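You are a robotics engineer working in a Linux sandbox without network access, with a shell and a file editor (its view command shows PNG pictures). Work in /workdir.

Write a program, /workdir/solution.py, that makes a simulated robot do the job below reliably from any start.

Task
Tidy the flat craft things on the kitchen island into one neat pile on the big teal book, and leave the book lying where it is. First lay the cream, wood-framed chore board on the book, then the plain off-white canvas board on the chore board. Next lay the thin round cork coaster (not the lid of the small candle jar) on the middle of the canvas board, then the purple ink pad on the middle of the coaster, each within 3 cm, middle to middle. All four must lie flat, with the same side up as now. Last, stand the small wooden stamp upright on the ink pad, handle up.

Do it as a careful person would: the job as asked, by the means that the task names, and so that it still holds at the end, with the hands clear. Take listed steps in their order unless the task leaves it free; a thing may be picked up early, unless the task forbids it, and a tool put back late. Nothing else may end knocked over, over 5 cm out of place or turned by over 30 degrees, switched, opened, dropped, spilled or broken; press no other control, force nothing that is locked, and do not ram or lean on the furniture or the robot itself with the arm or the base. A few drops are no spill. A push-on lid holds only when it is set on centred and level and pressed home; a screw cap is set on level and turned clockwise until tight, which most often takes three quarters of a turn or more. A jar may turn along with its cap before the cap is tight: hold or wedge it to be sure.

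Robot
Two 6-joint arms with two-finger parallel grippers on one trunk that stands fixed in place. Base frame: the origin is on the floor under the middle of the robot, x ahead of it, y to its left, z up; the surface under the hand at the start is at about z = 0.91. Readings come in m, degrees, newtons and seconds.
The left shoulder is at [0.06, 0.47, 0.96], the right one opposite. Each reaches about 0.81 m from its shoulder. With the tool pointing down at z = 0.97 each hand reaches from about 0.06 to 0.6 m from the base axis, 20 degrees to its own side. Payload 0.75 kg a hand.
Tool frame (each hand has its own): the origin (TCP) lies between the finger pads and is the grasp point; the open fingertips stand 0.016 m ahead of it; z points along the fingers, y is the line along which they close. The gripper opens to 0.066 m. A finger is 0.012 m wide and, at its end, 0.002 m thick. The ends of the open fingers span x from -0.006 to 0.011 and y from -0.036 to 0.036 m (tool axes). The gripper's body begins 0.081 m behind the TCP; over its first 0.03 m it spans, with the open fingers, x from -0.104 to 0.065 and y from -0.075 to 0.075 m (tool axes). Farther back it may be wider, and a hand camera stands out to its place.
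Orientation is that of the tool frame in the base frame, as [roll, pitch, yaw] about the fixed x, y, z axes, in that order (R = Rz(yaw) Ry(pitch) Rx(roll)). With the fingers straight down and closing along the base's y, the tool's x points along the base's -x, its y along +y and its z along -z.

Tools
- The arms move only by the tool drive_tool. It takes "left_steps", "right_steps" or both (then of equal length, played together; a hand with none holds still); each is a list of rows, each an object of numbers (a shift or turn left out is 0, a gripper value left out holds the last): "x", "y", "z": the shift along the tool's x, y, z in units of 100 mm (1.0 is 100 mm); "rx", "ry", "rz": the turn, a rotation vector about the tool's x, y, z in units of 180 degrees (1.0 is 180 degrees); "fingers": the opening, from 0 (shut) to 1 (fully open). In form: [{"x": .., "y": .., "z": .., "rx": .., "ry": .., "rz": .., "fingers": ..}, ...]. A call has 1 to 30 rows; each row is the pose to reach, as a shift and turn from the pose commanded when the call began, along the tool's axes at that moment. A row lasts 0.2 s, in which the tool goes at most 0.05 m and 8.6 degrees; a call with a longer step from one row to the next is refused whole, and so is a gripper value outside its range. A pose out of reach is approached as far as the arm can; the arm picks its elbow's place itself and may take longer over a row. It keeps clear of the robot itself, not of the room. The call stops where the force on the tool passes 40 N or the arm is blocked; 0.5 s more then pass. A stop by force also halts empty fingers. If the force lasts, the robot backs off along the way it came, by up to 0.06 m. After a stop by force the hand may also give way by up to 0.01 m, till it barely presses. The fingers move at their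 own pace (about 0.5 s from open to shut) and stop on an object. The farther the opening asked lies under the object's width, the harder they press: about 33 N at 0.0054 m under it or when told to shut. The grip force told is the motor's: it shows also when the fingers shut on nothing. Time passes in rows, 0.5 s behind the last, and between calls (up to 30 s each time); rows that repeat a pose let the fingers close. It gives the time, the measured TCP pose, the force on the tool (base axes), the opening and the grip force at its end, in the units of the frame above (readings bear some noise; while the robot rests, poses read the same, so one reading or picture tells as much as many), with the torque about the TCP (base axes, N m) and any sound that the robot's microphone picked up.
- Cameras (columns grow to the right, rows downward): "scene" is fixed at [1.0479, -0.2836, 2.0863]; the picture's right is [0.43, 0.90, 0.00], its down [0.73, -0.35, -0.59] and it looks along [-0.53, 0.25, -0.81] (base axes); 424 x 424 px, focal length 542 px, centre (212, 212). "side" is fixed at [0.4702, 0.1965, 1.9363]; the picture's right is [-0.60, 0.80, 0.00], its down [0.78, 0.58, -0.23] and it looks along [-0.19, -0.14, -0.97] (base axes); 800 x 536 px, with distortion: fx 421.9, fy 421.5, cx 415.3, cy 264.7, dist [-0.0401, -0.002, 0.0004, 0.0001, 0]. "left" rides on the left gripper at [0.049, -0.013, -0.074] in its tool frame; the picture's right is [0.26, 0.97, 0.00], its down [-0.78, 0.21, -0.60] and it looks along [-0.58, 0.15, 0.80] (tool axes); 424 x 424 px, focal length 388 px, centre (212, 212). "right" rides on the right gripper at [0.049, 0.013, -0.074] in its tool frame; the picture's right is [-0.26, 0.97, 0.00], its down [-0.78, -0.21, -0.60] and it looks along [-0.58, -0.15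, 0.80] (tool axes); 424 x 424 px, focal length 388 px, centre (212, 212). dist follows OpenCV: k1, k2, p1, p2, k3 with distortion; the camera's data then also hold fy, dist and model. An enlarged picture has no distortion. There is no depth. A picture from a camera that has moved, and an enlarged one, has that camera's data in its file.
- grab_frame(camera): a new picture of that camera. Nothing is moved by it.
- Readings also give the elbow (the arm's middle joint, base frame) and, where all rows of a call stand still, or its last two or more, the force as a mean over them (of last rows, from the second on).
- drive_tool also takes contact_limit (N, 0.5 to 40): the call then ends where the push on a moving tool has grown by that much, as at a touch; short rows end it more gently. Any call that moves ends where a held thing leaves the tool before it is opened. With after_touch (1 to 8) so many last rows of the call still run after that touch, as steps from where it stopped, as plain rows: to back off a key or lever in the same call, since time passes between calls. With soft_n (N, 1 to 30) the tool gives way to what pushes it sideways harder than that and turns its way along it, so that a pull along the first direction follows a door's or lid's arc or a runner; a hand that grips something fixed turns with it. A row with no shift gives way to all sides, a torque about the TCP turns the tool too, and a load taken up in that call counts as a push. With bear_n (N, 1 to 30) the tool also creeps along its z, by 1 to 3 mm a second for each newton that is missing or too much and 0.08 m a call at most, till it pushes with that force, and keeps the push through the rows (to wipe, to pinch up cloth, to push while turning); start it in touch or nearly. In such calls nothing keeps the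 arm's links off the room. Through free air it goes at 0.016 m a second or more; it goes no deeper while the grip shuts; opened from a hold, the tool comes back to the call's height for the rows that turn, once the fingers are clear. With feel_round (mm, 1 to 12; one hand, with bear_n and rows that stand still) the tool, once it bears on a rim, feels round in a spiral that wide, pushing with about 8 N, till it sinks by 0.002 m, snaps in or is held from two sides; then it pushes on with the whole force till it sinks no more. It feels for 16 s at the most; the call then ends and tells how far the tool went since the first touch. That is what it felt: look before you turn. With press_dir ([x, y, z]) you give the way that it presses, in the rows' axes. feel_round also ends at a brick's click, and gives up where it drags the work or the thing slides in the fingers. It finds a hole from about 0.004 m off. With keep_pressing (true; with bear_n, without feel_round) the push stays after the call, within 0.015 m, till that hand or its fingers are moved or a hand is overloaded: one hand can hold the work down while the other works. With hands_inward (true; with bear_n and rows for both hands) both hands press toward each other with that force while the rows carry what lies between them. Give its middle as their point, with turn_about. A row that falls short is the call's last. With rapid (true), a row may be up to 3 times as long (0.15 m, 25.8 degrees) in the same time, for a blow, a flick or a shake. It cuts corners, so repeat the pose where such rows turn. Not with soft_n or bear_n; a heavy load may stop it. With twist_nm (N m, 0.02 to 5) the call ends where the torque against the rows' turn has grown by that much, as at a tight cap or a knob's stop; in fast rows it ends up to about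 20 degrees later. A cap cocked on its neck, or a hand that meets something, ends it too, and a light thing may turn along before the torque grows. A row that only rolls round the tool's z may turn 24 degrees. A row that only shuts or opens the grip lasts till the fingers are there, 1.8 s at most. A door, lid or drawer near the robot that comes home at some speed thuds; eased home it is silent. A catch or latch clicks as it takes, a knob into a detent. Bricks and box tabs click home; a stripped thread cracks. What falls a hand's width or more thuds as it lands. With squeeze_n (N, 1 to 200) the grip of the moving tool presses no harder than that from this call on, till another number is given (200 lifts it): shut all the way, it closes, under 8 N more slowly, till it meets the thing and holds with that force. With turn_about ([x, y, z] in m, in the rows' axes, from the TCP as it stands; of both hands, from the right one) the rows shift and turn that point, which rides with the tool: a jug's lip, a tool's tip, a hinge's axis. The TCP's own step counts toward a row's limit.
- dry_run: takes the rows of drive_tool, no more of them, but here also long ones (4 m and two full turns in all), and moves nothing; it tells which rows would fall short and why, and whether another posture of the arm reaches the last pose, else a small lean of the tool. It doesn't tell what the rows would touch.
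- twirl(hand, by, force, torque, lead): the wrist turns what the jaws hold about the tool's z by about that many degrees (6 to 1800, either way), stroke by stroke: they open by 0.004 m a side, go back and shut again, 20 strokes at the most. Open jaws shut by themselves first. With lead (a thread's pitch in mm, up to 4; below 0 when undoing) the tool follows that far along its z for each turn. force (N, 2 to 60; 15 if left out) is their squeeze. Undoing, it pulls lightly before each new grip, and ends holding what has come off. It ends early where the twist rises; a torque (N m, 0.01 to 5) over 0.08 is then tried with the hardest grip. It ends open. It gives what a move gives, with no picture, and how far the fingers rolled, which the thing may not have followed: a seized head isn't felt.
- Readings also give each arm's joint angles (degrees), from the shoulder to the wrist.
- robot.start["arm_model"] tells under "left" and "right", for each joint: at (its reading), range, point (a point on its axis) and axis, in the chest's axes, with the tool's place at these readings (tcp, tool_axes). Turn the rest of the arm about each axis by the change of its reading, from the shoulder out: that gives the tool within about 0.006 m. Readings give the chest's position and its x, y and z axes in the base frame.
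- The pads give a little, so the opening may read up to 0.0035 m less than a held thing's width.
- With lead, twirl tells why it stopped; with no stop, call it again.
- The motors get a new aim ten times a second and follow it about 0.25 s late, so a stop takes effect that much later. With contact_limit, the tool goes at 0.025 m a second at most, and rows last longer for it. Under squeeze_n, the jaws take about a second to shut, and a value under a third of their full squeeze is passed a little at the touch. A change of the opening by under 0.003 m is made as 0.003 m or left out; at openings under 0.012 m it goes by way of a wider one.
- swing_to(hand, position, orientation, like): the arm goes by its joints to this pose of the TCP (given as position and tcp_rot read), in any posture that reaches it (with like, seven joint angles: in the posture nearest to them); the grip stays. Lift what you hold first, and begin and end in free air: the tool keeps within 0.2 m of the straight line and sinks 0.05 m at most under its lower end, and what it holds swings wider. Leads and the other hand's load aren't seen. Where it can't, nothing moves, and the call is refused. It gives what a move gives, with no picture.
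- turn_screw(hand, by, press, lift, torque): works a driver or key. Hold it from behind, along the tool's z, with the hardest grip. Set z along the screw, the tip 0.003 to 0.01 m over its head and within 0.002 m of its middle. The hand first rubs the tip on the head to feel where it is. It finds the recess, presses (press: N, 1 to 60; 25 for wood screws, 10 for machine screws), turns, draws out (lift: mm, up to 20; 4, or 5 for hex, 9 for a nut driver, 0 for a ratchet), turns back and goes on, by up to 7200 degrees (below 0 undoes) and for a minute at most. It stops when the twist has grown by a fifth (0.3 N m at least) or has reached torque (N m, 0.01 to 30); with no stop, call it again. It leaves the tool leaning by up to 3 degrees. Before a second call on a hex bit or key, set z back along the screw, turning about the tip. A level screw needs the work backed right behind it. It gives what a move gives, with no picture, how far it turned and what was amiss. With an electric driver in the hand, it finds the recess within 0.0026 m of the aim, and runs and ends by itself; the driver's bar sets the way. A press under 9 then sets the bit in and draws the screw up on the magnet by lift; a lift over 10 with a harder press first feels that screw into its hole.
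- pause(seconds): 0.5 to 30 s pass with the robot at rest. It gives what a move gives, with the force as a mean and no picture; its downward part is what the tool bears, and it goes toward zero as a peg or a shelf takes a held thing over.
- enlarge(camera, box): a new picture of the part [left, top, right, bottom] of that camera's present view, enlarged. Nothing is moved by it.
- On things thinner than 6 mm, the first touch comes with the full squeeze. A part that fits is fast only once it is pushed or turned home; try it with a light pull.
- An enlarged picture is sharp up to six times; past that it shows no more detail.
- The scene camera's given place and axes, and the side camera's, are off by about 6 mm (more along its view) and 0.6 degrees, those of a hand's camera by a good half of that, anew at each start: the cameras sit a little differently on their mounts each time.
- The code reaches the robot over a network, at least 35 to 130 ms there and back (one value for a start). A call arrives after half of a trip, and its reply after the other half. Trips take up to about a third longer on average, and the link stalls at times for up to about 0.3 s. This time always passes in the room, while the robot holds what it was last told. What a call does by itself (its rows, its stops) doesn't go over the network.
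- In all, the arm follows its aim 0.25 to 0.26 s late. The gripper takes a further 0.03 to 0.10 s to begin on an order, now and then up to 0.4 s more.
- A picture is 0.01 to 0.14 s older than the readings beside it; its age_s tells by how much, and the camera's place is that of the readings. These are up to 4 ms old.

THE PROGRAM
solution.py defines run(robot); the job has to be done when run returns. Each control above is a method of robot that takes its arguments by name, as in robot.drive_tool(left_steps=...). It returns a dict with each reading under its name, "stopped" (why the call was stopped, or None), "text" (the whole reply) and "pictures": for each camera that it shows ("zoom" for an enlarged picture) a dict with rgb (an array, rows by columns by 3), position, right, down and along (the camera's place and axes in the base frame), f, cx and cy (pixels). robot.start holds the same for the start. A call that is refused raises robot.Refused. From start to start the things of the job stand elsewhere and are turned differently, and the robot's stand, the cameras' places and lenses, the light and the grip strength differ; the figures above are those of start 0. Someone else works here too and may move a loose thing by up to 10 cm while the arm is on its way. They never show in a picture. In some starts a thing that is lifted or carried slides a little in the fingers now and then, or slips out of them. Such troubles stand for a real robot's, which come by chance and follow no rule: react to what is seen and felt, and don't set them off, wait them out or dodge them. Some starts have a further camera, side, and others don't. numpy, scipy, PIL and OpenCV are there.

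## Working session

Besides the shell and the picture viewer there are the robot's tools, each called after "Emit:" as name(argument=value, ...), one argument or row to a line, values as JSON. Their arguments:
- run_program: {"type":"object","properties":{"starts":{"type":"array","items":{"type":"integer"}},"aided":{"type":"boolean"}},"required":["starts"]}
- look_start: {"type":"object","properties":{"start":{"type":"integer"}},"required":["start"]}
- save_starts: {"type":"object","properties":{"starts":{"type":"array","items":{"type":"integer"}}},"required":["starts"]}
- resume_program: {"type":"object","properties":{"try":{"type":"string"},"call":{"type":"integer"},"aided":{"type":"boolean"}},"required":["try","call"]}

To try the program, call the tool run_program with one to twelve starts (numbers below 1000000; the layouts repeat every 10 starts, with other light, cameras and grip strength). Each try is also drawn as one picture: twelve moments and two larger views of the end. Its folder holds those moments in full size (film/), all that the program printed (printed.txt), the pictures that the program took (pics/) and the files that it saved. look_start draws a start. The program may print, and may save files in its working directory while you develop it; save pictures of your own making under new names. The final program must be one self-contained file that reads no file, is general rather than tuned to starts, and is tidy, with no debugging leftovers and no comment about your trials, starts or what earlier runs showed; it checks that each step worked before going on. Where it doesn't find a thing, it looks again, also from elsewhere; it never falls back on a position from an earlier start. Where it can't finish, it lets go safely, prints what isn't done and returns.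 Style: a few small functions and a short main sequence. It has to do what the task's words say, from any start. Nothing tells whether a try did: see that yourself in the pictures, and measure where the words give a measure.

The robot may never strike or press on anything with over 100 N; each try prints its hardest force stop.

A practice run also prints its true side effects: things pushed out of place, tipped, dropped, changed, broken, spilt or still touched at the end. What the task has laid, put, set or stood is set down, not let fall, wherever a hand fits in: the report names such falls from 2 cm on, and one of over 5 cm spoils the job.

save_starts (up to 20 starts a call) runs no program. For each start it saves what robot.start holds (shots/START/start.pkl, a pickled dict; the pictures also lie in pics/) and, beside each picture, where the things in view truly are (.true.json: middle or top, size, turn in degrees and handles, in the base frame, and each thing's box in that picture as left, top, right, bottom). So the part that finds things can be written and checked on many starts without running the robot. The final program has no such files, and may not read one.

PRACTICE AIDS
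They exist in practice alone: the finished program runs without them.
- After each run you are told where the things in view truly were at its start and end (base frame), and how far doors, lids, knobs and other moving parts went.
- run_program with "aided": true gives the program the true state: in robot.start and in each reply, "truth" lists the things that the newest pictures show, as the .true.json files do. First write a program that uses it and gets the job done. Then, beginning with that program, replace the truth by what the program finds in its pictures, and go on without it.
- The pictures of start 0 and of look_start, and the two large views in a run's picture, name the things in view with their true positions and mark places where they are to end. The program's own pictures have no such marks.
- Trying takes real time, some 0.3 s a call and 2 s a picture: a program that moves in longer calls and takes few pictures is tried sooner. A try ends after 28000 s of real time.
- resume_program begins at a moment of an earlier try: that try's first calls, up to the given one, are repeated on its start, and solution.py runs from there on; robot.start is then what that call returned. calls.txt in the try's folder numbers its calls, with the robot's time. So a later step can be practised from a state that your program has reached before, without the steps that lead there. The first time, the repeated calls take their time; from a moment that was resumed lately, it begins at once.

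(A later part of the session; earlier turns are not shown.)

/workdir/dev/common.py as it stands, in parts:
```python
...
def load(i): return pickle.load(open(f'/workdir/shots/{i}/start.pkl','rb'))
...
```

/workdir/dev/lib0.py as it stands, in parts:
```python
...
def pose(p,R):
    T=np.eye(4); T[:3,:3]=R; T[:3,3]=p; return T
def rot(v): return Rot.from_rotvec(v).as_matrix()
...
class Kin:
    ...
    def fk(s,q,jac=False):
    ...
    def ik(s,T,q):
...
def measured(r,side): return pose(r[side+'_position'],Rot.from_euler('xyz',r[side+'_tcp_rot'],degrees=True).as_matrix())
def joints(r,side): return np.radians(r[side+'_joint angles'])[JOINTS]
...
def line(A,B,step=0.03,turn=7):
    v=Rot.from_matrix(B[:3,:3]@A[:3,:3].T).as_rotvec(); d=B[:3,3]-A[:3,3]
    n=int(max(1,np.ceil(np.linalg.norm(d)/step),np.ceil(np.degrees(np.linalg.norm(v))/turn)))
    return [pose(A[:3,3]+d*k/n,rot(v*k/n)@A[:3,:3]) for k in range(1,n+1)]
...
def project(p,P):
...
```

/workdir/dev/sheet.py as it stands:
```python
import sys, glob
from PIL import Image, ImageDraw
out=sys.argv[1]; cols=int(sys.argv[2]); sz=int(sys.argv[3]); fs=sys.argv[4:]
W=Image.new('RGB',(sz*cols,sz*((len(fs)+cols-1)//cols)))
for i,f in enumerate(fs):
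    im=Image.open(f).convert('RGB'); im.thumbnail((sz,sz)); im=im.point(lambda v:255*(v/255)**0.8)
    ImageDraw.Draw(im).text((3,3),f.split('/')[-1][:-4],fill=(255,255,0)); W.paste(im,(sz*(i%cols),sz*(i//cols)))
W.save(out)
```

View /workdir/dev/o.png

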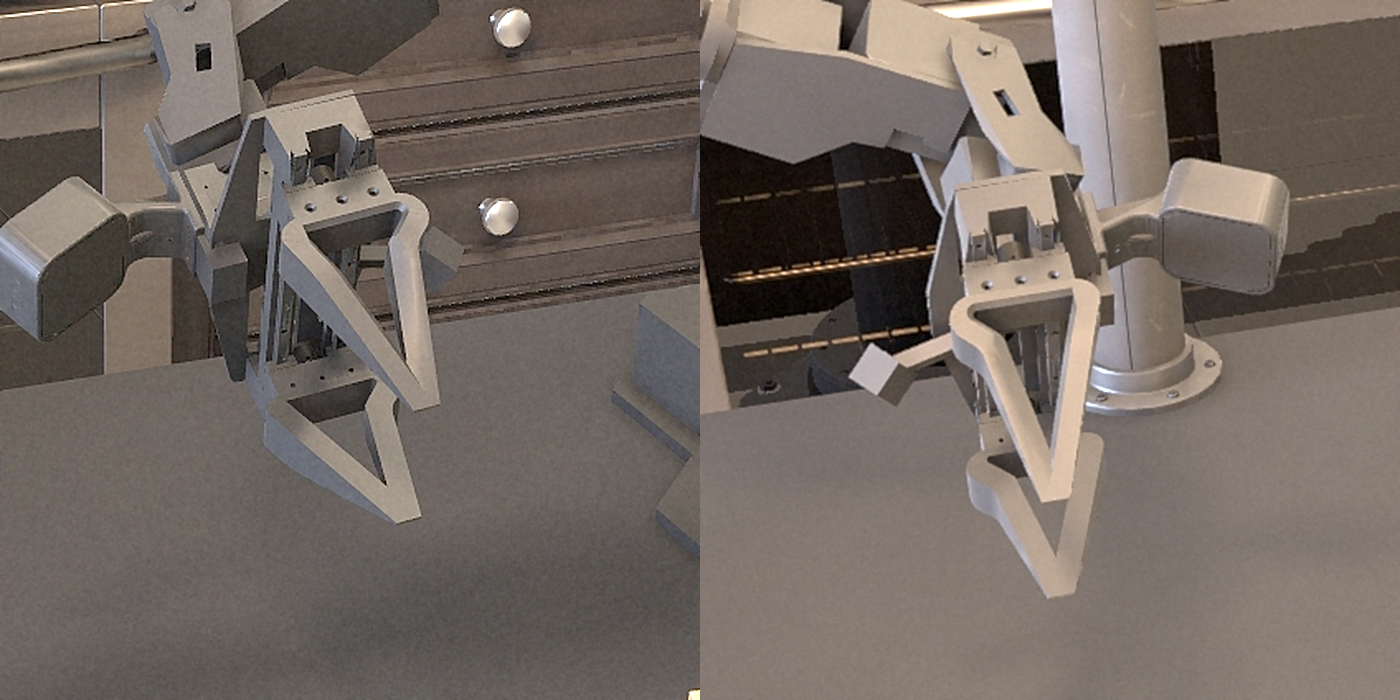

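```bash
cd /workdir; cat > dev/loc.py <<'E'
import sys; sys.path.insert(0,'/workdir/dev')
from lib0 import *
from PIL import Image
TOP=0.91; RES=0.001
XS=np.arange(0.2,0.95,RES); YS=np.arange(-0.5,0.55,RES)
G=np.stack(np.broadcast_arrays(XS[:,None],YS[None,:],TOP),-1)
def campose(p): return pose(p['position'],Rot.from_matrix(np.array([p['right'],p['down'],p['along']]).T).as_matrix())
def withpose(p,T): return dict(p,position=T[:3,3],right=T[:3,0],down=T[:3,1],along=T[:3,2])
def ortho(p):
    uv=project(p,G).astype(np.float32); H,W=p['rgb'].shape[:2]
    dep=(G-p['position'])@p['along']
    ok=(dep>0.02)&(uv[...,0]>2)&(uv[...,0]<W-2)&(uv[...,1]>2)&(uv[...,1]<H-2)
    g=cv2.remap(cv2.cvtColor(p['rgb'],cv2.COLOR_RGB2GRAY).astype(np.float32),uv[...,0]-0.5,uv[...,1]-0.5,cv2.INTER_CUBIC,borderMode=cv2.BORDER_REPLICATE)
    g=np.maximum(g,0)
    h=cv2.GaussianBlur(g,(0,0),1.2)/(cv2.GaussianBlur(g,(0,0),10)+10)
    return np.clip(128+(h-0.93)*350,0,255).astype(np.uint8),ok,g
def mosaic(pics):
    out=np.full(G.shape[:2],128,np.uint8); have=np.zeros(G.shape[:2],bool)
    for p in pics:
        im,ok,g=ortho(p); ok&=~have; out[ok]=im[ok]; have|=ok
    return out,have
sift=cv2.SIFT_create(contrastThreshold=0.02)
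def feats(im,ok):
    k,d=sift.detectAndCompute(im,cv2.erode(ok.astype(np.uint8),np.ones((9,9))))
    return np.array([q.pt for q in k]).reshape(-1,2),d
def toworld(px): return np.c_[XS[0]+px[:,1]*RES,YS[0]+px[:,0]*RES,np.full(len(px),TOP)]
def locate(p,M,F):
    T=campose(p); K=np.array([[p['f'],0,p['cx']],[0,p['f'],p['cy']],[0,0,1]])
    q=p
    for it in range(2):
        im,ok,g=ortho(q)
        ok&=np.linalg.norm(G-q['position'],axis=-1)<3.5*(q['position'][2]-TOP)
        k,d=feats(im,ok)
        if len(k)<10: return None
        near=(np.linalg.norm(k[:,None]-F[0][None],axis=-1)<(90 if it==0 else 8)).astype(np.uint8)
        m=[x[0] for x in cv2.BFMatcher().knnMatch(d,F[1],2,mask=near) if len(x)==2 and x[0].distance<0.85*x[1].distance]
        if len(m)<10: return None
        uv=project(q,toworld(k[[x.queryIdx for x in m]])); P=toworld(F[0][[x.trainIdx for x in m]])
        Hm,inl=cv2.findHomography(P[:,:2]*1000,uv,cv2.RANSAC,2.5)
        if Hm is None or inl.sum()<10: return None
        inl=inl[:,0]>0; P,uv=P[inl],uv[inl]
        mk=lambda v:withpose(p,pose(T[:3,3]+v[3:],rot(v[:3])@T[:3,:3]))
        f=least_squares(lambda v:(project(mk(v),P)-uv).ravel(),np.zeros(6),loss='soft_l1')
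        q=mk(f.x)
    return q,P,uv,f.x,np.std(f.fun)
if __name__=='__main__':
    for run in sys.argv[1:]:
        start,log=pickle.load(open(run+'/log.pkl','rb'))
        Z=[e[3]['pictures']['zoom'] for e in log if e[0]=='zoom' and e[1]=='scene'][:4]
        M=mosaic(Z); F=feats(*M); Image.fromarray(M[0]).save('dev/o.png'); print(len(F[0]))
        data=[]
        for i,e in enumerate(log):
            if e[0]=='grab':
                p=e[3]['pictures'][e[1]]; r=locate(p,M,F); last=log[i-1][3]
                if r is None: continue
                Tm=measured(last,e[1]); Tt=campose(r[0])@np.linalg.inv(campose(p))@Tm
                print(e[1],Tm[:3,3].round(2),'n',len(r[1]),'rms %.2f'%r[4],'rot',np.degrees(r[3][:3]).round(1),'tcp err',((Tt-Tm)[:3,3]*1000).round(1))
                data.append(dict(side=e[1],cmd=e[2],q=joints(last,e[1]),Tm=Tm,pic={k:v for k,v in p.items() if k!='rgb'},P=r[1],uv=r[2],Tt=Tt,F=last[e[1]+'_ft_force']))
        pickle.dump(data,open(run+'/loc.pkl','wb'))
E
time python3 dev/loc.py runs/003_start0 runs/003_start3;  python3 dev/loc.py runs/003_start8 >/dev/null
```

```text
5231
left [0.35 0.3  1.08] n 492 rms 0.42 rot [0.4 2.4 0.3] tcp err [-3.9 16.8  2.9]
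left [0.45 0.1  1.07] n 336 rms 0.35 rot [0.9 2.3 0.1] tcp err [-2.4 14.9  1.2]
left [0.3  0.05 1.03] n 75 rms 0.71 rot [1.8 1.8 0.6] tcp err [-1.9 15.   2.4]
left [0.5  0.3  1.04] n 267 rms 0.50 rot [0.2 2.5 0.8] tcp err [-2.1 16.2  0.6]
left [0.55 0.25 1.09] n 339 rms 0.51 rot [0.  2.6 0.3] tcp err [-0.1 14.1 -0.8]
left [0.43 0.25 1.08] n 340 rms 0.74 rot [ 0.5  1.6 -0.2] tcp err [-8.3 16.   3.3]
left [0.32 0.2  1.11] n 392 rms 0.50 rot [1.1 1.8 1.3] tcp err [-1.2 18.5  1.4]
left [0.3  0.2  1.07] n 285 rms 0.60 rot [0.8 0.7 2.4] tcp err [ 1.6 19.6  1.8]
left [0.28 0.2  1.06] n 158 rms 0.74 rot [0.5 0.  2.6] tcp err [ 2.  19.1  3.4]
left [0.26 0.1  1.03] n 106 rms 0.77 rot [ 0.5 -1.7  2.8] tcp err [-4.1 18.1 -0.7]
left [0.32 0.05 1.04] n 289 rms 0.89 rot [-0.2 -1.1  2.9] tcp err [ 1.2 18.  -2. ]
left [0.26 0.25 1.01] n 40 rms 0.69 rot [ 0.2 -0.9  1.9] tcp err [ 3.8 21.8  5.2]
left [0.3  0.2  1.07] n 365 rms 0.56 rot [1.2 1.1 2. ] tcp err [ 0.  19.2  1.2]
left [0.33 0.2  1.09] n 457 rms 0.51 rot [1.2 2.1 0.6] tcp err [-3.1 18.   2.4]
left [0.3  0.2  1.09] n 363 rms 0.50 rot [1.2 1.4 2. ] tcp err [-0.7 22.2  1.1]
left [0.3  0.2  1.09] n 368 rms 0.51 rot [1.2 1.3 2. ] tcp err [-0.7 22.1  1.2]
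left [0.35 0.3  1.08] n 476 rms 0.44 rot [0.4 2.4 0.3] tcp err [-4.1 16.8  2.8]
right [ 0.35 -0.3   1.08] n 162 rms 0.61 rot [-1.4 -1.8 -0.2] tcp err [-10.    3.2   2.6]
right [ 0.45 -0.1   1.07] n 499 rms 0.56 rot [-0.8 -1.9 -0.8] tcp err [-8.6  5.7  3.4]
right [ 0.3  -0.05  1.03] n 405 rms 1.04 rot [-0.3 -3.  -0.4] tcp err [-15.9  11.3  -1.4]
right [ 0.5  -0.3   1.03] n 45 rms 2.17 rot [-1.6 -1.4  0.1] tcp err [-9.5  7.4  4.7]
right [ 0.55 -0.25  1.09] n 227 rms 0.37 rot [-1.4 -1.6 -0.3] tcp err [-9.1  4.4  3.8]
right [ 0.43 -0.25  1.08] n 476 rms 0.96 rot [-1.7 -3.6 -0.8] tcp err [-12.7   0.4   2.2]
right [ 0.32 -0.2   1.11] n 448 rms 1.07 rot [-0.7 -3.5 -0.1] tcp err [-17.7   9.5   0.6]
right [ 0.3  -0.2   1.07] n 320 rms 0.87 rot [ 0.7 -3.2  0.7] tcp err [-18.    9.7  -0.2]
right [ 0.28 -0.2   1.06] n 250 rms 0.88 rot [ 2.2 -2.8  1.1] tcp err [-14.8   9.1  -2. ]
right [ 0.26 -0.1   1.03] n 93 rms 1.05 rot [ 4.4 -3.   1. ] tcp err [-15.4   8.1  -3.6]
right [ 0.32 -0.05  1.04] n 60 rms 0.90 rot [ 0.  -1.2  1.8] tcp err [-13.9  12.6   8.9]
right [ 0.26 -0.25  1.01] n 109 rms 1.09 rot [-1.5 -1.2  2.1] tcp err [-17.4  15.8   7.1]
right [ 0.3  -0.2   1.06] n 345 rms 1.01 rot [-0.1 -3.2  0.5] tcp err [-17.6   9.7   0.9]
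right [ 0.33 -0.2   1.1 ] n 450 rms 1.03 rot [-2.3 -3.  -0.2] tcp err [-15.   13.3   0.9]
right [ 0.3  -0.2   1.09] n 301 rms 0.51 rot [ 0.5 -1.9  0.9] tcp err [-11.8  12.7   4.9]
right [ 0.3  -0.2   1.09] n 290 rms 0.51 rot [ 0.4 -1.9  0.9] tcp err [-12.1  13.1   5.1]
right [ 0.35 -0.3   1.08] n 179 rms 0.57 rot [-1.3 -1.8 -0.2] tcp err [-10.    3.7   2.6]
7517
left [0.35 0.3  1.08] n 388 rms 0.53 rot [-0.8 -0.1 -7.1] tcp err [-23.4   0.7   2.9]
left [0.45 0.1  1.07] n 500 rms 0.53 rot [ 0.6 -0.5 -6.8] tcp err [-23.5  -2.6   4.4]
left [0.3  0.05 1.03] n 79 rms 1.35 rot [-1.2  1.6 -6.8] tcp err [-31.2  -8.2  16.3]
left [0.5  0.3  1.03] n 113 rms 0.53 rot [ 0.2  0.8 -7.2] tcp err [-19.8   2.5   5.5]
left [0.55 0.25 1.09] n 366 rms 0.46 rot [ 2.5 -1.  -6.2] tcp err [-20.    0.4   2.8]
left [0.43 0.25 1.08] n 264 rms 1.55 rot [ 1.2 -2.1 -6.2] tcp err [-41.7   9.2  20.1]
left [0.32 0.2  1.11] n 567 rms 0.62 rot [ 3.2  0.1 -6.2] tcp err [-25.8  -0.9  -1. ]
left [0.3  0.2  1.07] n 350 rms 0.66 rot [ 5.3  0.2 -4.4] tcp err [-27.    2.1  -5. ]
left [0.28 0.2  1.06] n 139 rms 0.81 rot [ 6.3 -0.1 -3.3] tcp err [-21.9   4.5 -10.1]
left [0.32 0.05 1.04] n 207 rms 0.58 rot [ 5.9 -2.7 -2.2] tcp err [-35.    9.7  -4.7]
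left [0.26 0.25 1.01] n 38 rms 1.12 rot [-0.6  2.2 -2.3] tcp err [-35.   25.3 -10.8]
left [0.3  0.2  1.06] n 391 rms 0.67 rot [ 4.4  0.2 -5.3] tcp err [-27.6   0.4  -3.4]
left [0.33 0.2  1.1 ] n 527 rms 0.65 rot [ 0.8  0.  -7.1] tcp err [-25.1  -0.7   3.8]
left [0.3  0.2  1.09] n 320 rms 0.62 rot [ 4.3  0.2 -5.4] tcp err [-23.5   1.8   5.6]
left [0.3  0.2  1.09] n 320 rms 0.59 rot [ 4.4  0.2 -5.4] tcp err [-23.2   1.7   5.5]
left [0.35 0.3  1.08] n 416 rms 0.58 rot [-0.7 -0.1 -7. ] tcp err [-23.8   0.1   3.3]
right [ 0.35 -0.31  1.08] n 613 rms 0.65 rot [4.  1.9 0. ] tcp err [-26.3  -2.7  10.2]
right [ 0.45 -0.1   1.07] n 707 rms 0.48 rot [2.9 2.8 0.9] tcp err [-24.3  -3.6  10.1]
right [ 0.3  -0.05  1.03] n 260 rms 0.49 rot [2.8 3.3 0.6] tcp err [-35.7  -0.9   6.2]
right [ 0.5  -0.3   1.04] n 140 rms 0.64 rot [4.4 1.3 0.1] tcp err [-21.7  -6.2   4.8]
right [ 0.55 -0.25  1.09] n 504 rms 0.41 rot [3.6 1.4 0.3] tcp err [-19.4  -5.9   7. ]
right [ 0.43 -0.25  1.08] n 761 rms 0.75 rot [ 3.7  1.  -0.2] tcp err [-34.   -6.4  12.1]
right [ 0.32 -0.2   1.11] n 804 rms 1.17 rot [ 1.2  1.6 -0.7] tcp err [-40.4   0.9  -6.2]
right [ 0.3  -0.2   1.07] n 563 rms 0.68 rot [ 0.7  3.  -1.9] tcp err [-38.8  -9.5  -9.5]
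right [ 0.28 -0.2   1.05] n 427 rms 0.59 rot [ 0.4  3.6 -2.6] tcp err [-37.6 -16.3  -8.3]
right [ 0.26 -0.1   1.03] n 164 rms 0.73 rot [-0.1  3.5 -3. ] tcp err [-35.8 -14.9  -9.7]
right [ 0.32 -0.05  1.04] n 93 rms 0.85 rot [-0.8  2.2 -3. ] tcp err [-37.4 -33.7  14. ]
right [ 0.26 -0.25  1.01] n 249 rms 0.32 rot [-0.3  3.3 -3.8] tcp err [-39.1 -20.1  -9.5]
right [ 0.3  -0.2   1.07] n 530 rms 0.68 rot [ 1.2  3.2 -1.3] tcp err [-40.1  -7.8  -5.4]
right [ 0.33 -0.2   1.09] n 814 rms 0.60 rot [3.  2.9 0.3] tcp err [-28.6  -3.5   7.5]
right [ 0.3  -0.2   1.09] n 500 rms 0.57 rot [ 1.4  3.3 -0.6] tcp err [-30.1  -9.4  -1.1]
right [ 0.3  -0.2   1.09] n 494 rms 0.56 rot [ 1.4  3.2 -0.6] tcp err [-30.1  -9.4  -1.4]
right [ 0.35 -0.3   1.08] n 670 rms 0.63 rot [ 3.9  1.9 -0. ] tcp err [-26.2  -2.4  10. ]
real	0m57.258s
user	0m56.833s
sys	0m9.296s
```

```bash
cd /workdir; cat > dev/ba.py <<'E'
import sys; sys.path.insert(0,'/workdir/dev')
from loc import *
np.set_printoptions(linewidth=200,suppress=True)
def gravity(kin,q):
    T,J,A,P=kin.fk(q,True)
    pts=[((P[1]+P[2])/2,0.8,1),((P[2]+P[4])/2,0.75,2),(P[4]+0.5*(T[:3,3]-P[4]),0.9,5)]
    tau=np.zeros(6)
    for c,m,last in pts:
        for j in range(last+1): tau[j]+=A[j]@np.cross(c-P[j],[0,0,-9.81*m])
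    return tau
def corr(v): return pose(v[3:6],rot(v[:3]))
for run in sys.argv[2:]:
    mode=sys.argv[1]
    start,log=pickle.load(open(run+'/log.pkl','rb')); D=[d for d in pickle.load(open(run+'/loc.pkl','rb')) if len(d['P'])>100]
    K={s:Kin(start,s) for s in('left','right')}; S=start['pictures']['scene']['position']
    for d in D:
        i=np.random.default_rng(0).permutation(len(d['P']))[:60]; d['P']=d['P'][i]; d['uv']=d['uv'][i]
        k=K[d['side']]; d['q']=k.ik(d['Tm'],d['q'])[0]; d['mount']=np.linalg.inv(d['Tm'])@campose(d['pic']); d['g']=gravity(k,d['q'])
        d['qc']=k.ik(d['cmd'],d['q'])[0]
    def world(v,P):
        ray=(P-S)@rot(v[:3]).T; o=S+v[3:6]; return o+ray*((TOP-o[2])/ray[:,2:])
    def tool(v,d):
        w=v[6:30] if d['side']=='left' else v[30:54]
        dq=w[:6]+('g' in mode)*w[12:18]*d['g']+('b' in mode)*w[18:24]*np.tanh(d['g']/0.1)
        return K[d['side']].fk(d['q']+dq),w
    sig=np.r_[[0.01]*3,[0.006]*3,np.tile(np.r_[[0.05]*6,[0.006]*3,[0.003]*3,[0.01]*6,[0.01]*6],2)]
    def res(v):
        r=[v/sig]
        for d in D:
            T,w=tool(v,d); r.append((project(withpose(d['pic'],T@d['mount']@corr(w[6:12])),world(v,d['P']))-d['uv']).ravel()*0.3)
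        return np.concatenate(r)
    f=least_squares(res,np.zeros(54),x_scale=sig); v=f.x
    print(run,'rms px',np.std(f.fun[54:])/0.3,'scene',np.degrees(v[:3]).round(2),(v[3:6]*1000).round(1))
    for w in(v[6:30],v[30:]): print('  off',np.degrees(w[:6]).round(2),'mount',np.degrees(w[6:9]).round(2),(w[9:12]*1000).round(1),'g',np.degrees(w[12:18]).round(2),'b',np.degrees(w[18:]).round(2))
    E=[]
    for d in D:
        T,w=tool(v,d); M=d['mount']@corr(w[6:12]); P=world(v,d['P'])
        g=least_squares(lambda u:(project(withpose(d['pic'],pose(T[:3,3]+u[3:],rot(u[:3])@T[:3,:3])@M),P)-d['uv']).ravel(),np.zeros(6))
        E.append(np.r_[np.degrees(g.x[:3]),g.x[3:]*1000,np.std(g.fun)])
        if 'v' in mode: print(d['side'],d['Tm'][:3,3].round(2),E[-1].round(1),'true-meas',((T-d['Tm'])[:3,3]*1000).round(0),'lag',np.degrees(d['q']-d['qc']).round(1),'g',d['g'].round(1))
    print('  resid rms',np.sqrt((np.array(E)**2).mean(0)).round(2))
    tr={o['name']:o for o in start['truth']}
E
for m in o g gb; do echo == $m; python3 dev/ba.py $m runs/003_start0 runs/003_start3 runs/003_start8; done; python3 dev/ba.py gv runs/003_start8
```

```text
== o
runs/003_start0 rms px 1.240444273405412 scene [-0.03 -0.52  0.83] [-11.4   9.8 -12.1]
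  off [-0.94  0.19 -0.25  0.73  2.59  0.44] mount [-0.25  0.23  0.21] [-2.4  0.4  2.2] g [-0. -0. -0. -0. -0.  0.] b [ 0.  0. -0.  0.  0. -0.]
  off [ 1.35  0.17  0.02 -2.05 -1.16  0.65] mount [-0.   -0.33 -0.24] [ 0.3 -2.6 -3.1] g [0. 0. 0. 0. 0. 0.] b [0. 0. 0. 0. 0. 0.]
  resid rms [0.68 0.62 0.21 2.09 2.04 2.87 0.71]
runs/003_start3 rms px 1.3369763083797266 scene [ 0.12 -0.84 -0.06] [-7.6 14.5 -7.5]
  off [-0.73 -0.15  0.7   0.32  0.03 -7.22] mount [-0.09 -0.18  0.06] [-6.   2.1 -2.5] g [-0. -0.  0.  0. -0.  0.] b [-0.  0. -0. -0. -0. -0.]
  off [-0.96  0.57 -0.82  4.27  0.25 -0.58] mount [-0.27  0.17 -0.02] [ 3.9 -0.5 -0.5] g [0. 0. 0. 0. 0. 0.] b [0. 0. 0. 0. 0. 0.]
  resid rms [0.4  0.44 0.21 3.12 1.42 2.51 0.58]
runs/003_start8 rms px 1.302639845667237 scene [-0.38  0.52 -0.08] [ 7.8 10.9  5.6]
  off [ 0.81  0.31  0.09 -3.55 -1.74 -0.98] mount [0.13 0.38 0.39] [-6.4  2.3 -1.5] g [ 0.  0. -0.  0. -0. -0.] b [-0.  0.  0.  0.  0. -0.]
  off [-0.48  0.65 -1.05  1.41 -1.08  1.02] mount [-0.08 -0.51 -0.35] [0.5 0.1 6.2] g [0. 0. 0. 0. 0. 0.] b [0. 0. 0. 0. 0. 0.]
  resid rms [0.6  0.55 0.32 2.77 2.04 2.82 0.6 ]
== g
runs/003_start0 rms px 1.1753962579199035 scene [ 0.02 -0.49  0.81] [-11.2  10.1 -13.7]
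  off [-1.01 -0.3  -0.71  0.73  2.48  0.37] mount [-0.16  0.27  0.24] [-2.8  1.   2.7] g [ 0.    0.05  0.18  0.05 -0.19  0.  ] b [ 0.  0. -0. -0.  0.  0.]
  off [ 1.35  0.61 -1.15 -1.99 -1.17  0.7 ] mount [-0.06 -0.36 -0.29] [ 1.  -2.9 -3.4] g [-0.   -0.04  0.26 -0.2  -0.31  0.  ] b [0. 0. 0. 0. 0. 0.]
  resid rms [0.71 0.6  0.22 2.   2.17 2.63 0.71]
runs/003_start3 rms px 1.1670997311718123 scene [ 0.14 -0.81 -0.09] [-7.1 15.1 -7.7]
  off [-0.84 -2.15 -0.32  0.38 -0.46 -7.26] mount [ 0.33 -0.04  0.2 ] [-7.   3.3  1.2] g [ 0.    0.17  0.54  0.07 -0.44 -0.  ] b [-0. -0. -0. -0.  0. -0.]
  off [-0.98  0.26 -1.71  4.4  -0.13 -0.5 ] mount [-0.14  0.07 -0.12] [ 5.1 -0.  -0.4] g [-0.    0.02  0.33 -0.43 -0.09  0.  ] b [0. 0. 0. 0. 0. 0.]
  resid rms [0.34 0.36 0.27 2.62 2.08 2.37 0.58]
runs/003_start8 rms px 1.1601492542362855 scene [-0.38  0.45 -0.16] [ 6.1 11.   6.4]
  off [ 0.83 -0.27  1.14 -3.59 -1.77 -1.  ] mount [0.23 0.37 0.39] [-5.9  3.6 -2.2] g [-0.    0.06 -0.19  0.13 -0.25  0.  ] b [ 0.  0. -0. -0. -0. -0.]
  off [-0.33  1.51 -0.92  1.37 -0.75  1.1 ] mount [-0.25 -0.38 -0.23] [-0.4 -1.4  6.2] g [ 0.   -0.09 -0.18  0.14  0.53 -0.  ] b [0. 0. 0. 0. 0. 0.]
  resid rms [0.61 0.55 0.31 2.39 2.05 2.99 0.61]
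== gb
runs/003_start0 rms px 1.1680346869760658 scene [ 0.03 -0.46  0.81] [-10.5   9.7 -13.8]
  off [-1.03 -0.41 -0.44  0.74  2.45  0.34] mount [-0.14  0.28  0.25] [-2.8  1.2  2.9] g [-0.    0.05  0.14 -0.11  0.05  0.  ] b [ 0.   -0.02 -0.02  0.1  -0.05  0.01]
  off [ 1.33  0.57 -1.11 -2.   -1.21  0.7 ] mount [-0.03 -0.35 -0.28] [ 1.  -2.8 -3.5] g [-0.   -0.04  0.27 -0.24 -0.53  0.  ] b [ 0.    0.02 -0.04 -0.    0.07  0.  ]
  resid rms [0.7  0.6  0.22 2.   2.13 2.62 0.71]
runs/003_start3 rms px 1.1517779646724564 scene [ 0.17 -0.78 -0.14] [-7.3 14.2 -8.3]
  off [-0.85 -2.21 -0.06  0.39 -0.52 -7.33] mount [ 0.36 -0.05  0.2 ] [-7.   3.5  1.4] g [-0.    0.17  0.5  -0.12 -0.35 -0.  ] b [ 0.   -0.09 -0.    0.11 -0.01 -0.01]
  off [-0.96  0.62 -1.72  4.39  0.01 -0.43] mount [-0.23  0.12 -0.08] [ 4.6 -0.6 -1.1] g [-0.   -0.01  0.29 -0.11 -0.18  0.  ] b [ 0.    0.02 -0.07 -0.19  0.03  0.01]
  resid rms [0.34 0.37 0.28 2.67 2.14 2.37 0.58]
runs/003_start8 rms px 1.0917619696286824 scene [-0.37  0.44 -0.25] [3.8 9.8 5.6]
  off [ 0.89 -0.44  1.36 -3.57 -1.8  -1.05] mount [0.24 0.37 0.38] [-5.9  3.7 -1.8] g [ 0.    0.07 -0.23 -0.07  0.03  0.  ] b [-0.   -0.02  0.05  0.12 -0.06  0.01]
  off [-0.25  1.71 -0.91  1.39 -0.61  1.25] mount [-0.38 -0.37 -0.21] [-0.6 -1.9  5.8] g [-0.   -0.11 -0.2   0.55  1.13 -0.  ] b [-0.    0.07 -0.04 -0.25 -0.19 -0.02]
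  resid rms [0.64 0.57 0.32 2.29 2.2  3.06 0.61]
runs/003_start8 rms px 1.1601492542362855 scene [-0.38  0.45 -0.16] [ 6.1 11.   6.4]
  off [ 0.83 -0.27  1.14 -3.59 -1.77 -1.  ] mount [0.23 0.37 0.39] [-5.9  3.6 -2.2] g [-0.    0.06 -0.19  0.13 -0.25  0.  ] b [ 0.  0. -0. -0. -0. -0.]
  off [-0.33  1.51 -0.92  1.37 -0.75  1.1 ] mount [-0.25 -0.38 -0.23] [-0.4 -1.4  6.2] g [ 0.   -0.09 -0.18  0.14  0.53 -0.  ] b [0. 0. 0. 0. 0. 0.]
left [0.35 0.3  1.07] [-0.1 -0.2  0.2  0.9 -0.2 -1.6  0.3] true-meas [ 8.  4. -2.] lag [-0.2 -0.2  1.2  0.1  0.3 -0.2] g [ 0.   4.4  3.7 -0.  -0.   0. ]
left [0.45 0.1  1.07] [-0.5  0.3 -0.3  1.4  2.5  0.3  0.4] true-meas [ 7. -1. -3.] lag [ 0.   0.8  0.  -0.2  0.3  0.4] g [ 0.   8.2  3.7  0.   0.1 -0. ]
left [0.3  0.05 1.03] [-0.4 -0.2 -0.2 -1.7  2.4 -0.6  0.3] true-meas [ 7. -2. -4.] lag [-0.2  2.4  0.1 -0.2 -0.1 -0.3] g [ 0.   7.7  3.7  0.  -0.  -0. ]
left [0.5  0.3  1.03] [ 0.7 -0.5  0.2 -0.9 -1.5 -2.   0.7] true-meas [7. 2. 0.] lag [0.2 1.6 0.4 0.5 0.3 0. ] g [ 0.   6.7  3.9  0.2  0.1 -0. ]
left [0.55 0.25 1.09] [-0.2  0.3 -0.3  1.5  0.9  0.5  0.4] true-meas [6. 1. 0.] lag [ 0.1  0.3  0.9 -0.   0.7  0.4] g [ 0.   7.   4.1  0.   0.4 -0. ]
left [0.42 0.25 1.08] [ 0.3 -0.3 -0.3  0.7 -1.6  0.1  0.9] true-meas [ 7.  3. -4.] lag [ 0.   2.2 -0.1 -0.1 -0.1  0.4] g [ 0.   6.2  3.8 -0.1  0.  -0. ]
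left [0.32 0.2  1.11] [-0.1  0.4 -0.1  2.1  1.   0.7  0.4] true-meas [ 7. -3.  5.] lag [-0.6  1.3 -0.   0.8 -0.4 -0.8] g [ 0.   4.4  4.   0.4  0.2 -0. ]
left [0.3  0.2  1.07] [-0.1  0.5 -0.2  4.2  1.1  2.6  0.4] true-meas [ 3. -8.  7.] lag [-0.3  1.5 -0.2  0.9  0.2 -0. ] g [ 0.   3.8  3.9  0.6  0.  -0. ]
left [0.28 0.2  1.06] [-0.2 -0.6 -0.3 -0.8  3.  -2.5  0.8] true-meas [  0. -10.   6.] lag [-0.3  0.6 -0.6  0.6 -0.2  0.1] g [ 0.   3.6  3.6  0.7 -0.2  0. ]
left [0.26 0.1  1.03] [-0.3  0.3 -0.2  1.4  0.4 -0.9  0.4] true-meas [ -2. -11.   5.] lag [-0.4  0.   1.   0.4 -0.6  0. ] g [ 0.   5.4  3.4  0.7 -0.3  0. ]
left [0.32 0.05 1.04] [-1.1 -1.4  1.1 -5.5 -1.3 -7.6  1. ] true-meas [ -8. -10.   3.] lag [ 0.2  1.8  0.3 -0.2  0.3  0.8] g [ 0.   5.5  4.   0.5 -0.1  0. ]
left [0.3  0.2  1.07] [-0.   0.4 -0.2  3.6  1.1  2.   0.4] true-meas [ 5. -6.  6.] lag [ 0.5  1.4  0.9 -0.2  0.5  0.1] g [ 0.   3.9  3.9  0.5  0.1 -0. ]
left [0.33 0.2  1.09] [-0.2 -0.2 -0.   0.2  0.9 -2.   0.5] true-meas [9. 0. 0.] lag [ 0.5  0.1  1.  -0.4 -0.3 -0.1] g [ 0.   5.   3.8  0.1  0.1 -0. ]
left [0.3  0.2  1.09] [ 0.1 -0.5  0.1 -0.2 -0.6 -4.5  0.3] true-meas [ 5. -5.  6.] lag [-0.4  1.6 -0.2  0.8 -0.2 -0.8] g [0.  4.  3.9 0.5 0.1 0. ]
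left [0.3  0.2  1.09] [ 0.2 -0.6  0.   0.1 -0.6 -4.7  0.5] true-meas [ 5. -6.  6.] lag [-0.2  1.6 -0.2  0.4 -0.2 -0.2] g [0.  4.  3.9 0.5 0.1 0. ]
left [0.35 0.3  1.07] [-0.2 -0.2  0.2  0.6 -0.6 -1.8  0.5] true-meas [ 8.  4. -2.] lag [ 0.2 -0.1  1.2  0.  -0.6  0.5] g [ 0.   4.5  3.7 -0.  -0.   0. ]
right [ 0.35 -0.3   1.07] [ 0.4  0.1 -0.   0.9 -1.7 -1.4  0.6] true-meas [7. 7. 2.] lag [-0.2  0.2  0.8 -0.1  0.2 -0.2] g [ 0.   4.5  3.7  0.  -0.  -0. ]
right [ 0.45 -0.1   1.07] [ 0.4  0.4  0.1  3.1 -1.1  0.6  0.5] true-meas [4. 6. 2.] lag [-0.1  0.1  1.4 -0.2 -0.4  0.4] g [ 0.   8.2  3.7  0.   0.1 -0. ]
right [ 0.3  -0.05  1.03] [-0.1 -1.   0.1 -2.9 -0.6 -4.1  1. ] true-meas [2. 8. 1.] lag [-0.2  2.1  0.5 -0.1 -0.4 -0.4] g [ 0.   7.6  3.7  0.  -0.  -0. ]
right [ 0.55 -0.25  1.09] [ 0.2  0.3  0.1 -0.1 -1.4 -0.1  0.2] true-meas [6. 4. 4.] lag [ 0.2  0.2  1.  -0.2  0.   0.3] g [ 0.   7.   4.1  0.   0.4 -0. ]
right [ 0.43 -0.25  1.08] [-0.6 -1.  -0.1 -4.9  1.4  2.8  0.9] true-meas [7. 6. 2.] lag [-0.2  2.1  0.1  0.  -0.4  0.1] g [ 0.   6.2  3.8 -0.1  0.   0. ]
right [ 0.32 -0.2   1.11] [ 0.6  0.5  0.3  2.6 -4.   2.4  0.4] true-meas [3. 9. 1.] lag [-0.2  1.4 -0.1  0.5 -0.2 -0.4] g [ 0.   4.4  4.   0.4  0.2 -0. ]
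right [ 0.3  -0.2   1.07] [ 0.5  0.5  0.2  2.4 -2.2  1.7  0.4] true-meas [ 1.  9. -1.] lag [-0.2  1.9 -0.4  0.6  0.4  0.2] g [ 0.   3.8  3.8  0.6  0.  -0. ]
right [ 0.28 -0.2   1.06] [ 0.4  0.5  0.3  3.6 -2.4  1.   0.5] true-meas [ 0.  8. -3.] lag [-0.2  0.8 -0.4  0.8 -0.2  0.2] g [ 0.   3.6  3.6  0.7 -0.2 -0. ]
right [ 0.26 -0.1   1.03] [ 1.6 -1.4 -0.7  0.5  0.1 -9.1  1.1] true-meas [-0.  7. -5.] lag [ 0.1 -0.1  0.7  0.8  0.1 -0.5] g [ 0.   5.4  3.4  0.7 -0.3 -0. ]
right [ 0.32 -0.05  1.04] [-0.   0.3  0.2  3.5  1.3  1.   0.5] true-meas [ 2.  7. -0.] lag [0.4 2.  0.1 0.2 0.7 0.4] g [ 0.   5.6  4.   0.5 -0.1 -0. ]
right [ 0.26 -0.25  1.01] [-1.9  0.3 -0.1 -2.2  2.8  5.2  1.1] true-meas [-0.  6. -5.] lag [-0.2  1.4 -0.1 -0.2 -0.5 -0.2] g [ 0.   3.3  2.9  0.7 -0.5 -0. ]
right [ 0.3  -0.2   1.07] [ 0.5  0.4  0.4  2.4 -3.3  2.   0.4] true-meas [ 1.  9. -0.] lag [ 0.3  1.3  1.  -0.1  0.5 -0.1] g [ 0.   3.9  3.9  0.5  0.1 -0. ]
right [ 0.33 -0.2   1.09] [ 0.5  0.1  0.2  2.1 -2.8 -0.2  0.5] true-meas [4. 9. 1.] lag [ 0.3 -0.1  1.2 -0.2 -0.6 -0.3] g [ 0.   5.   3.8  0.1  0.1 -0. ]
right [ 0.3  -0.2   1.09] [ 0.8  0.2  0.4  2.1 -4.6 -0.2  0.5] true-meas [1. 9. 0.] lag [-0.1  1.4 -0.1  0.5 -0.2 -0.3] g [0.  4.  3.9 0.5 0.1 0. ]
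right [ 0.3  -0.2   1.09] [ 0.6  0.1  0.4  2.3 -3.9 -0.3  0.5] true-meas [1. 9. 0.] lag [-0.1  1.4 -0.1  0.3 -0.2 -0.1] g [0.  3.9 3.9 0.5 0.1 0. ]
right [ 0.35 -0.3   1.08] [ 0.3  0.   0.   0.7 -0.9 -1.7  0.5] true-meas [7. 7. 2.] lag [ 0.1 -0.3  1.2 -0.2 -0.5  0.4] g [ 0.   4.4  3.7  0.  -0.  -0. ]
  resid rms [0.61 0.55 0.31 2.39 2.05 2.99 0.61]
```

```bash
cd /workdir
cat > dev/lagfit.py <<'E'
import sys; sys.path.insert(0,'/workdir/dev')
from lib0 import *
np.set_printoptions(linewidth=200,suppress=True,precision=2)
def fk(q,S,s):
    q=q*[s,1,1,s,1,s]
    A=Rot.from_euler('ZY',[q[0],q[1]]).as_matrix(); B=Rot.from_euler('ZY',[q[0],q[1]+q[2]]).as_matrix(); R=B@Rot.from_euler('ZYZ',q[3:]).as_matrix()
    return pose(S+A@[0.06,0,0.3]+B@[0,0,0.3]+0.2*R[:,2],R)
for run in sys.argv[1:]:
    start,log=pickle.load(open(run+'/log.pkl','rb'))
    for side,s in(('left',-1),('right',1)):
        K=Kin(start,side); S=np.array([0.06,-0.47*s,0.96]); prev=joints(start,side); E=[];L=[];Dq=[]
        for e in log:
            if e[1]==side and e[0] in('drive','swing'):
                q=joints(e[3],side); T=measured(e[3],side); F=fk(q,S,s)
                E.append(np.r_[(F-T)[:3,3]*1000,np.degrees(Rot.from_matrix(F[:3,:3]@T[:3,:3].T).as_rotvec()),(K.fk(q)-T)[:3,3]*1000])
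                qc=K.ik(e[2],q)[0]; qe=K.ik(line(last,e[2])[-2] if e[0]=='drive' else e[2],q)[0]
                L.append(np.degrees(q-qc)); Dq.append(np.degrees(qc-qe)); last=e[2]
        E=np.array(E); print(side,'fk err mean',E.mean(0),'sd',E.std(0))
        L=np.array(L);Dq=np.array(Dq)
        print('  plus ',np.array([L[Dq[:,j]>0.5,j].mean() for j in range(6)]),np.array([L[Dq[:,j]>0.5,j].std() for j in range(6)]))
        print('  minus',np.array([L[Dq[:,j]<-0.5,j].mean() for j in range(6)]),np.array([L[Dq[:,j]<-0.5,j].std() for j in range(6)]))
E
python3 dev/lagfit.py runs/003_start0 runs/003_start3 runs/003_start8
```

```text
Traceback (most recent call last):
  File "/workdir/dev/lagfit.py", line 16, in <module>
    qc=K.ik(e[2],q)[0]; qe=K.ik(line(last,e[2])[-2] if e[0]=='drive' else e[2],q)[0]
                                ~~~~~~~~~~~~~~~^^^^
IndexError: list index out of range
```

```bash
cd /workdir; sed -i 's/line(last,e\[2\])\[-2\]/([last]+line(last,e[2]))[-2]/' dev/lagfit.py; python3 dev/lagfit.py runs/003_start0 runs/003_start3 runs/003_start8
```

```text
left fk err mean [ 0.35 -0.25 -0.21  0.01  0.04 -0.04  0.17 -0.01  0.01] sd [0.19 0.23 0.33 0.05 0.06 0.06 0.2  0.24 0.34]
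  plus  [-0.25  0.25 -0.13 -0.15 -0.36 -0.4 ] [0.06 0.45 0.2  0.12 0.26 0.17]
  minus [0.28 1.55 0.87 0.58 0.5  0.28] [0.06 0.09 0.48 0.13 0.14 0.2 ]
right fk err mean [ 0.28  0.36 -0.26 -0.    0.02  0.05  0.06  0.09 -0.01] sd [0.2  0.31 0.37 0.05 0.06 0.05 0.2  0.32 0.31]
  plus  [-0.19  0.13 -0.33 -0.09 -0.38 -0.33] [0.12 0.5  0.19 0.18 0.09 0.11]
  minus [0.3  1.63 1.03 0.47 0.4  0.25] [0.07 0.11 0.25 0.28 0.16 0.14]
left fk err mean [ 0.27 -0.31 -0.2   0.03  0.02 -0.03  0.1  -0.01  0.03] sd [0.2  0.27 0.3  0.07 0.05 0.05 0.18 0.22 0.28]
  plus  [-0.21  0.12 -0.15 -0.19 -0.37 -0.28] [0.25 0.51 0.27 0.14 0.19 0.25]
  minus [0.27 1.84 1.   0.52 0.3  0.29] [0.11 0.1  0.2  0.32 0.17 0.25]
right fk err mean [ 0.27  0.31 -0.18 -0.01  0.01  0.04  0.08  0.03 -0.  ] sd [0.22 0.2  0.31 0.07 0.04 0.05 0.2  0.21 0.3 ]
  plus  [-0.16  0.13 -0.22 -0.08 -0.41 -0.31] [0.24 0.43 0.26 0.15 0.21 0.17]
  minus [0.28 1.49 1.02 0.38 0.42 0.47] [0.13 0.16 0.52 0.27 0.19 0.22]
left fk err mean [ 0.3  -0.33 -0.28  0.03  0.04 -0.04 -0.   -0.18 -0.07] sd [0.21 0.3  0.29 0.04 0.05 0.04 0.19 0.23 0.25]
  plus  [-0.25  0.38 -0.34 -0.12 -0.28 -0.41] [0.17 0.54 0.21 0.16 0.3  0.34]
  minus [0.33 1.79 0.81 0.52 0.35 0.39] [0.13 0.46 0.38 0.36 0.09 0.26]
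right fk err mean [ 0.3   0.32 -0.14 -0.03  0.03  0.02  0.01 -0.04 -0.  ] sd [0.16 0.27 0.4  0.05 0.06 0.06 0.16 0.2  0.34]
  plus  [-0.15  0.18 -0.1  -0.15 -0.37 -0.35] [0.1  0.46 0.35 0.07 0.22 0.14]
  minus [0.2  1.77 1.07 0.51 0.35 0.22] [0.14 0.34 0.24 0.25 0.18 0.2 ]
```

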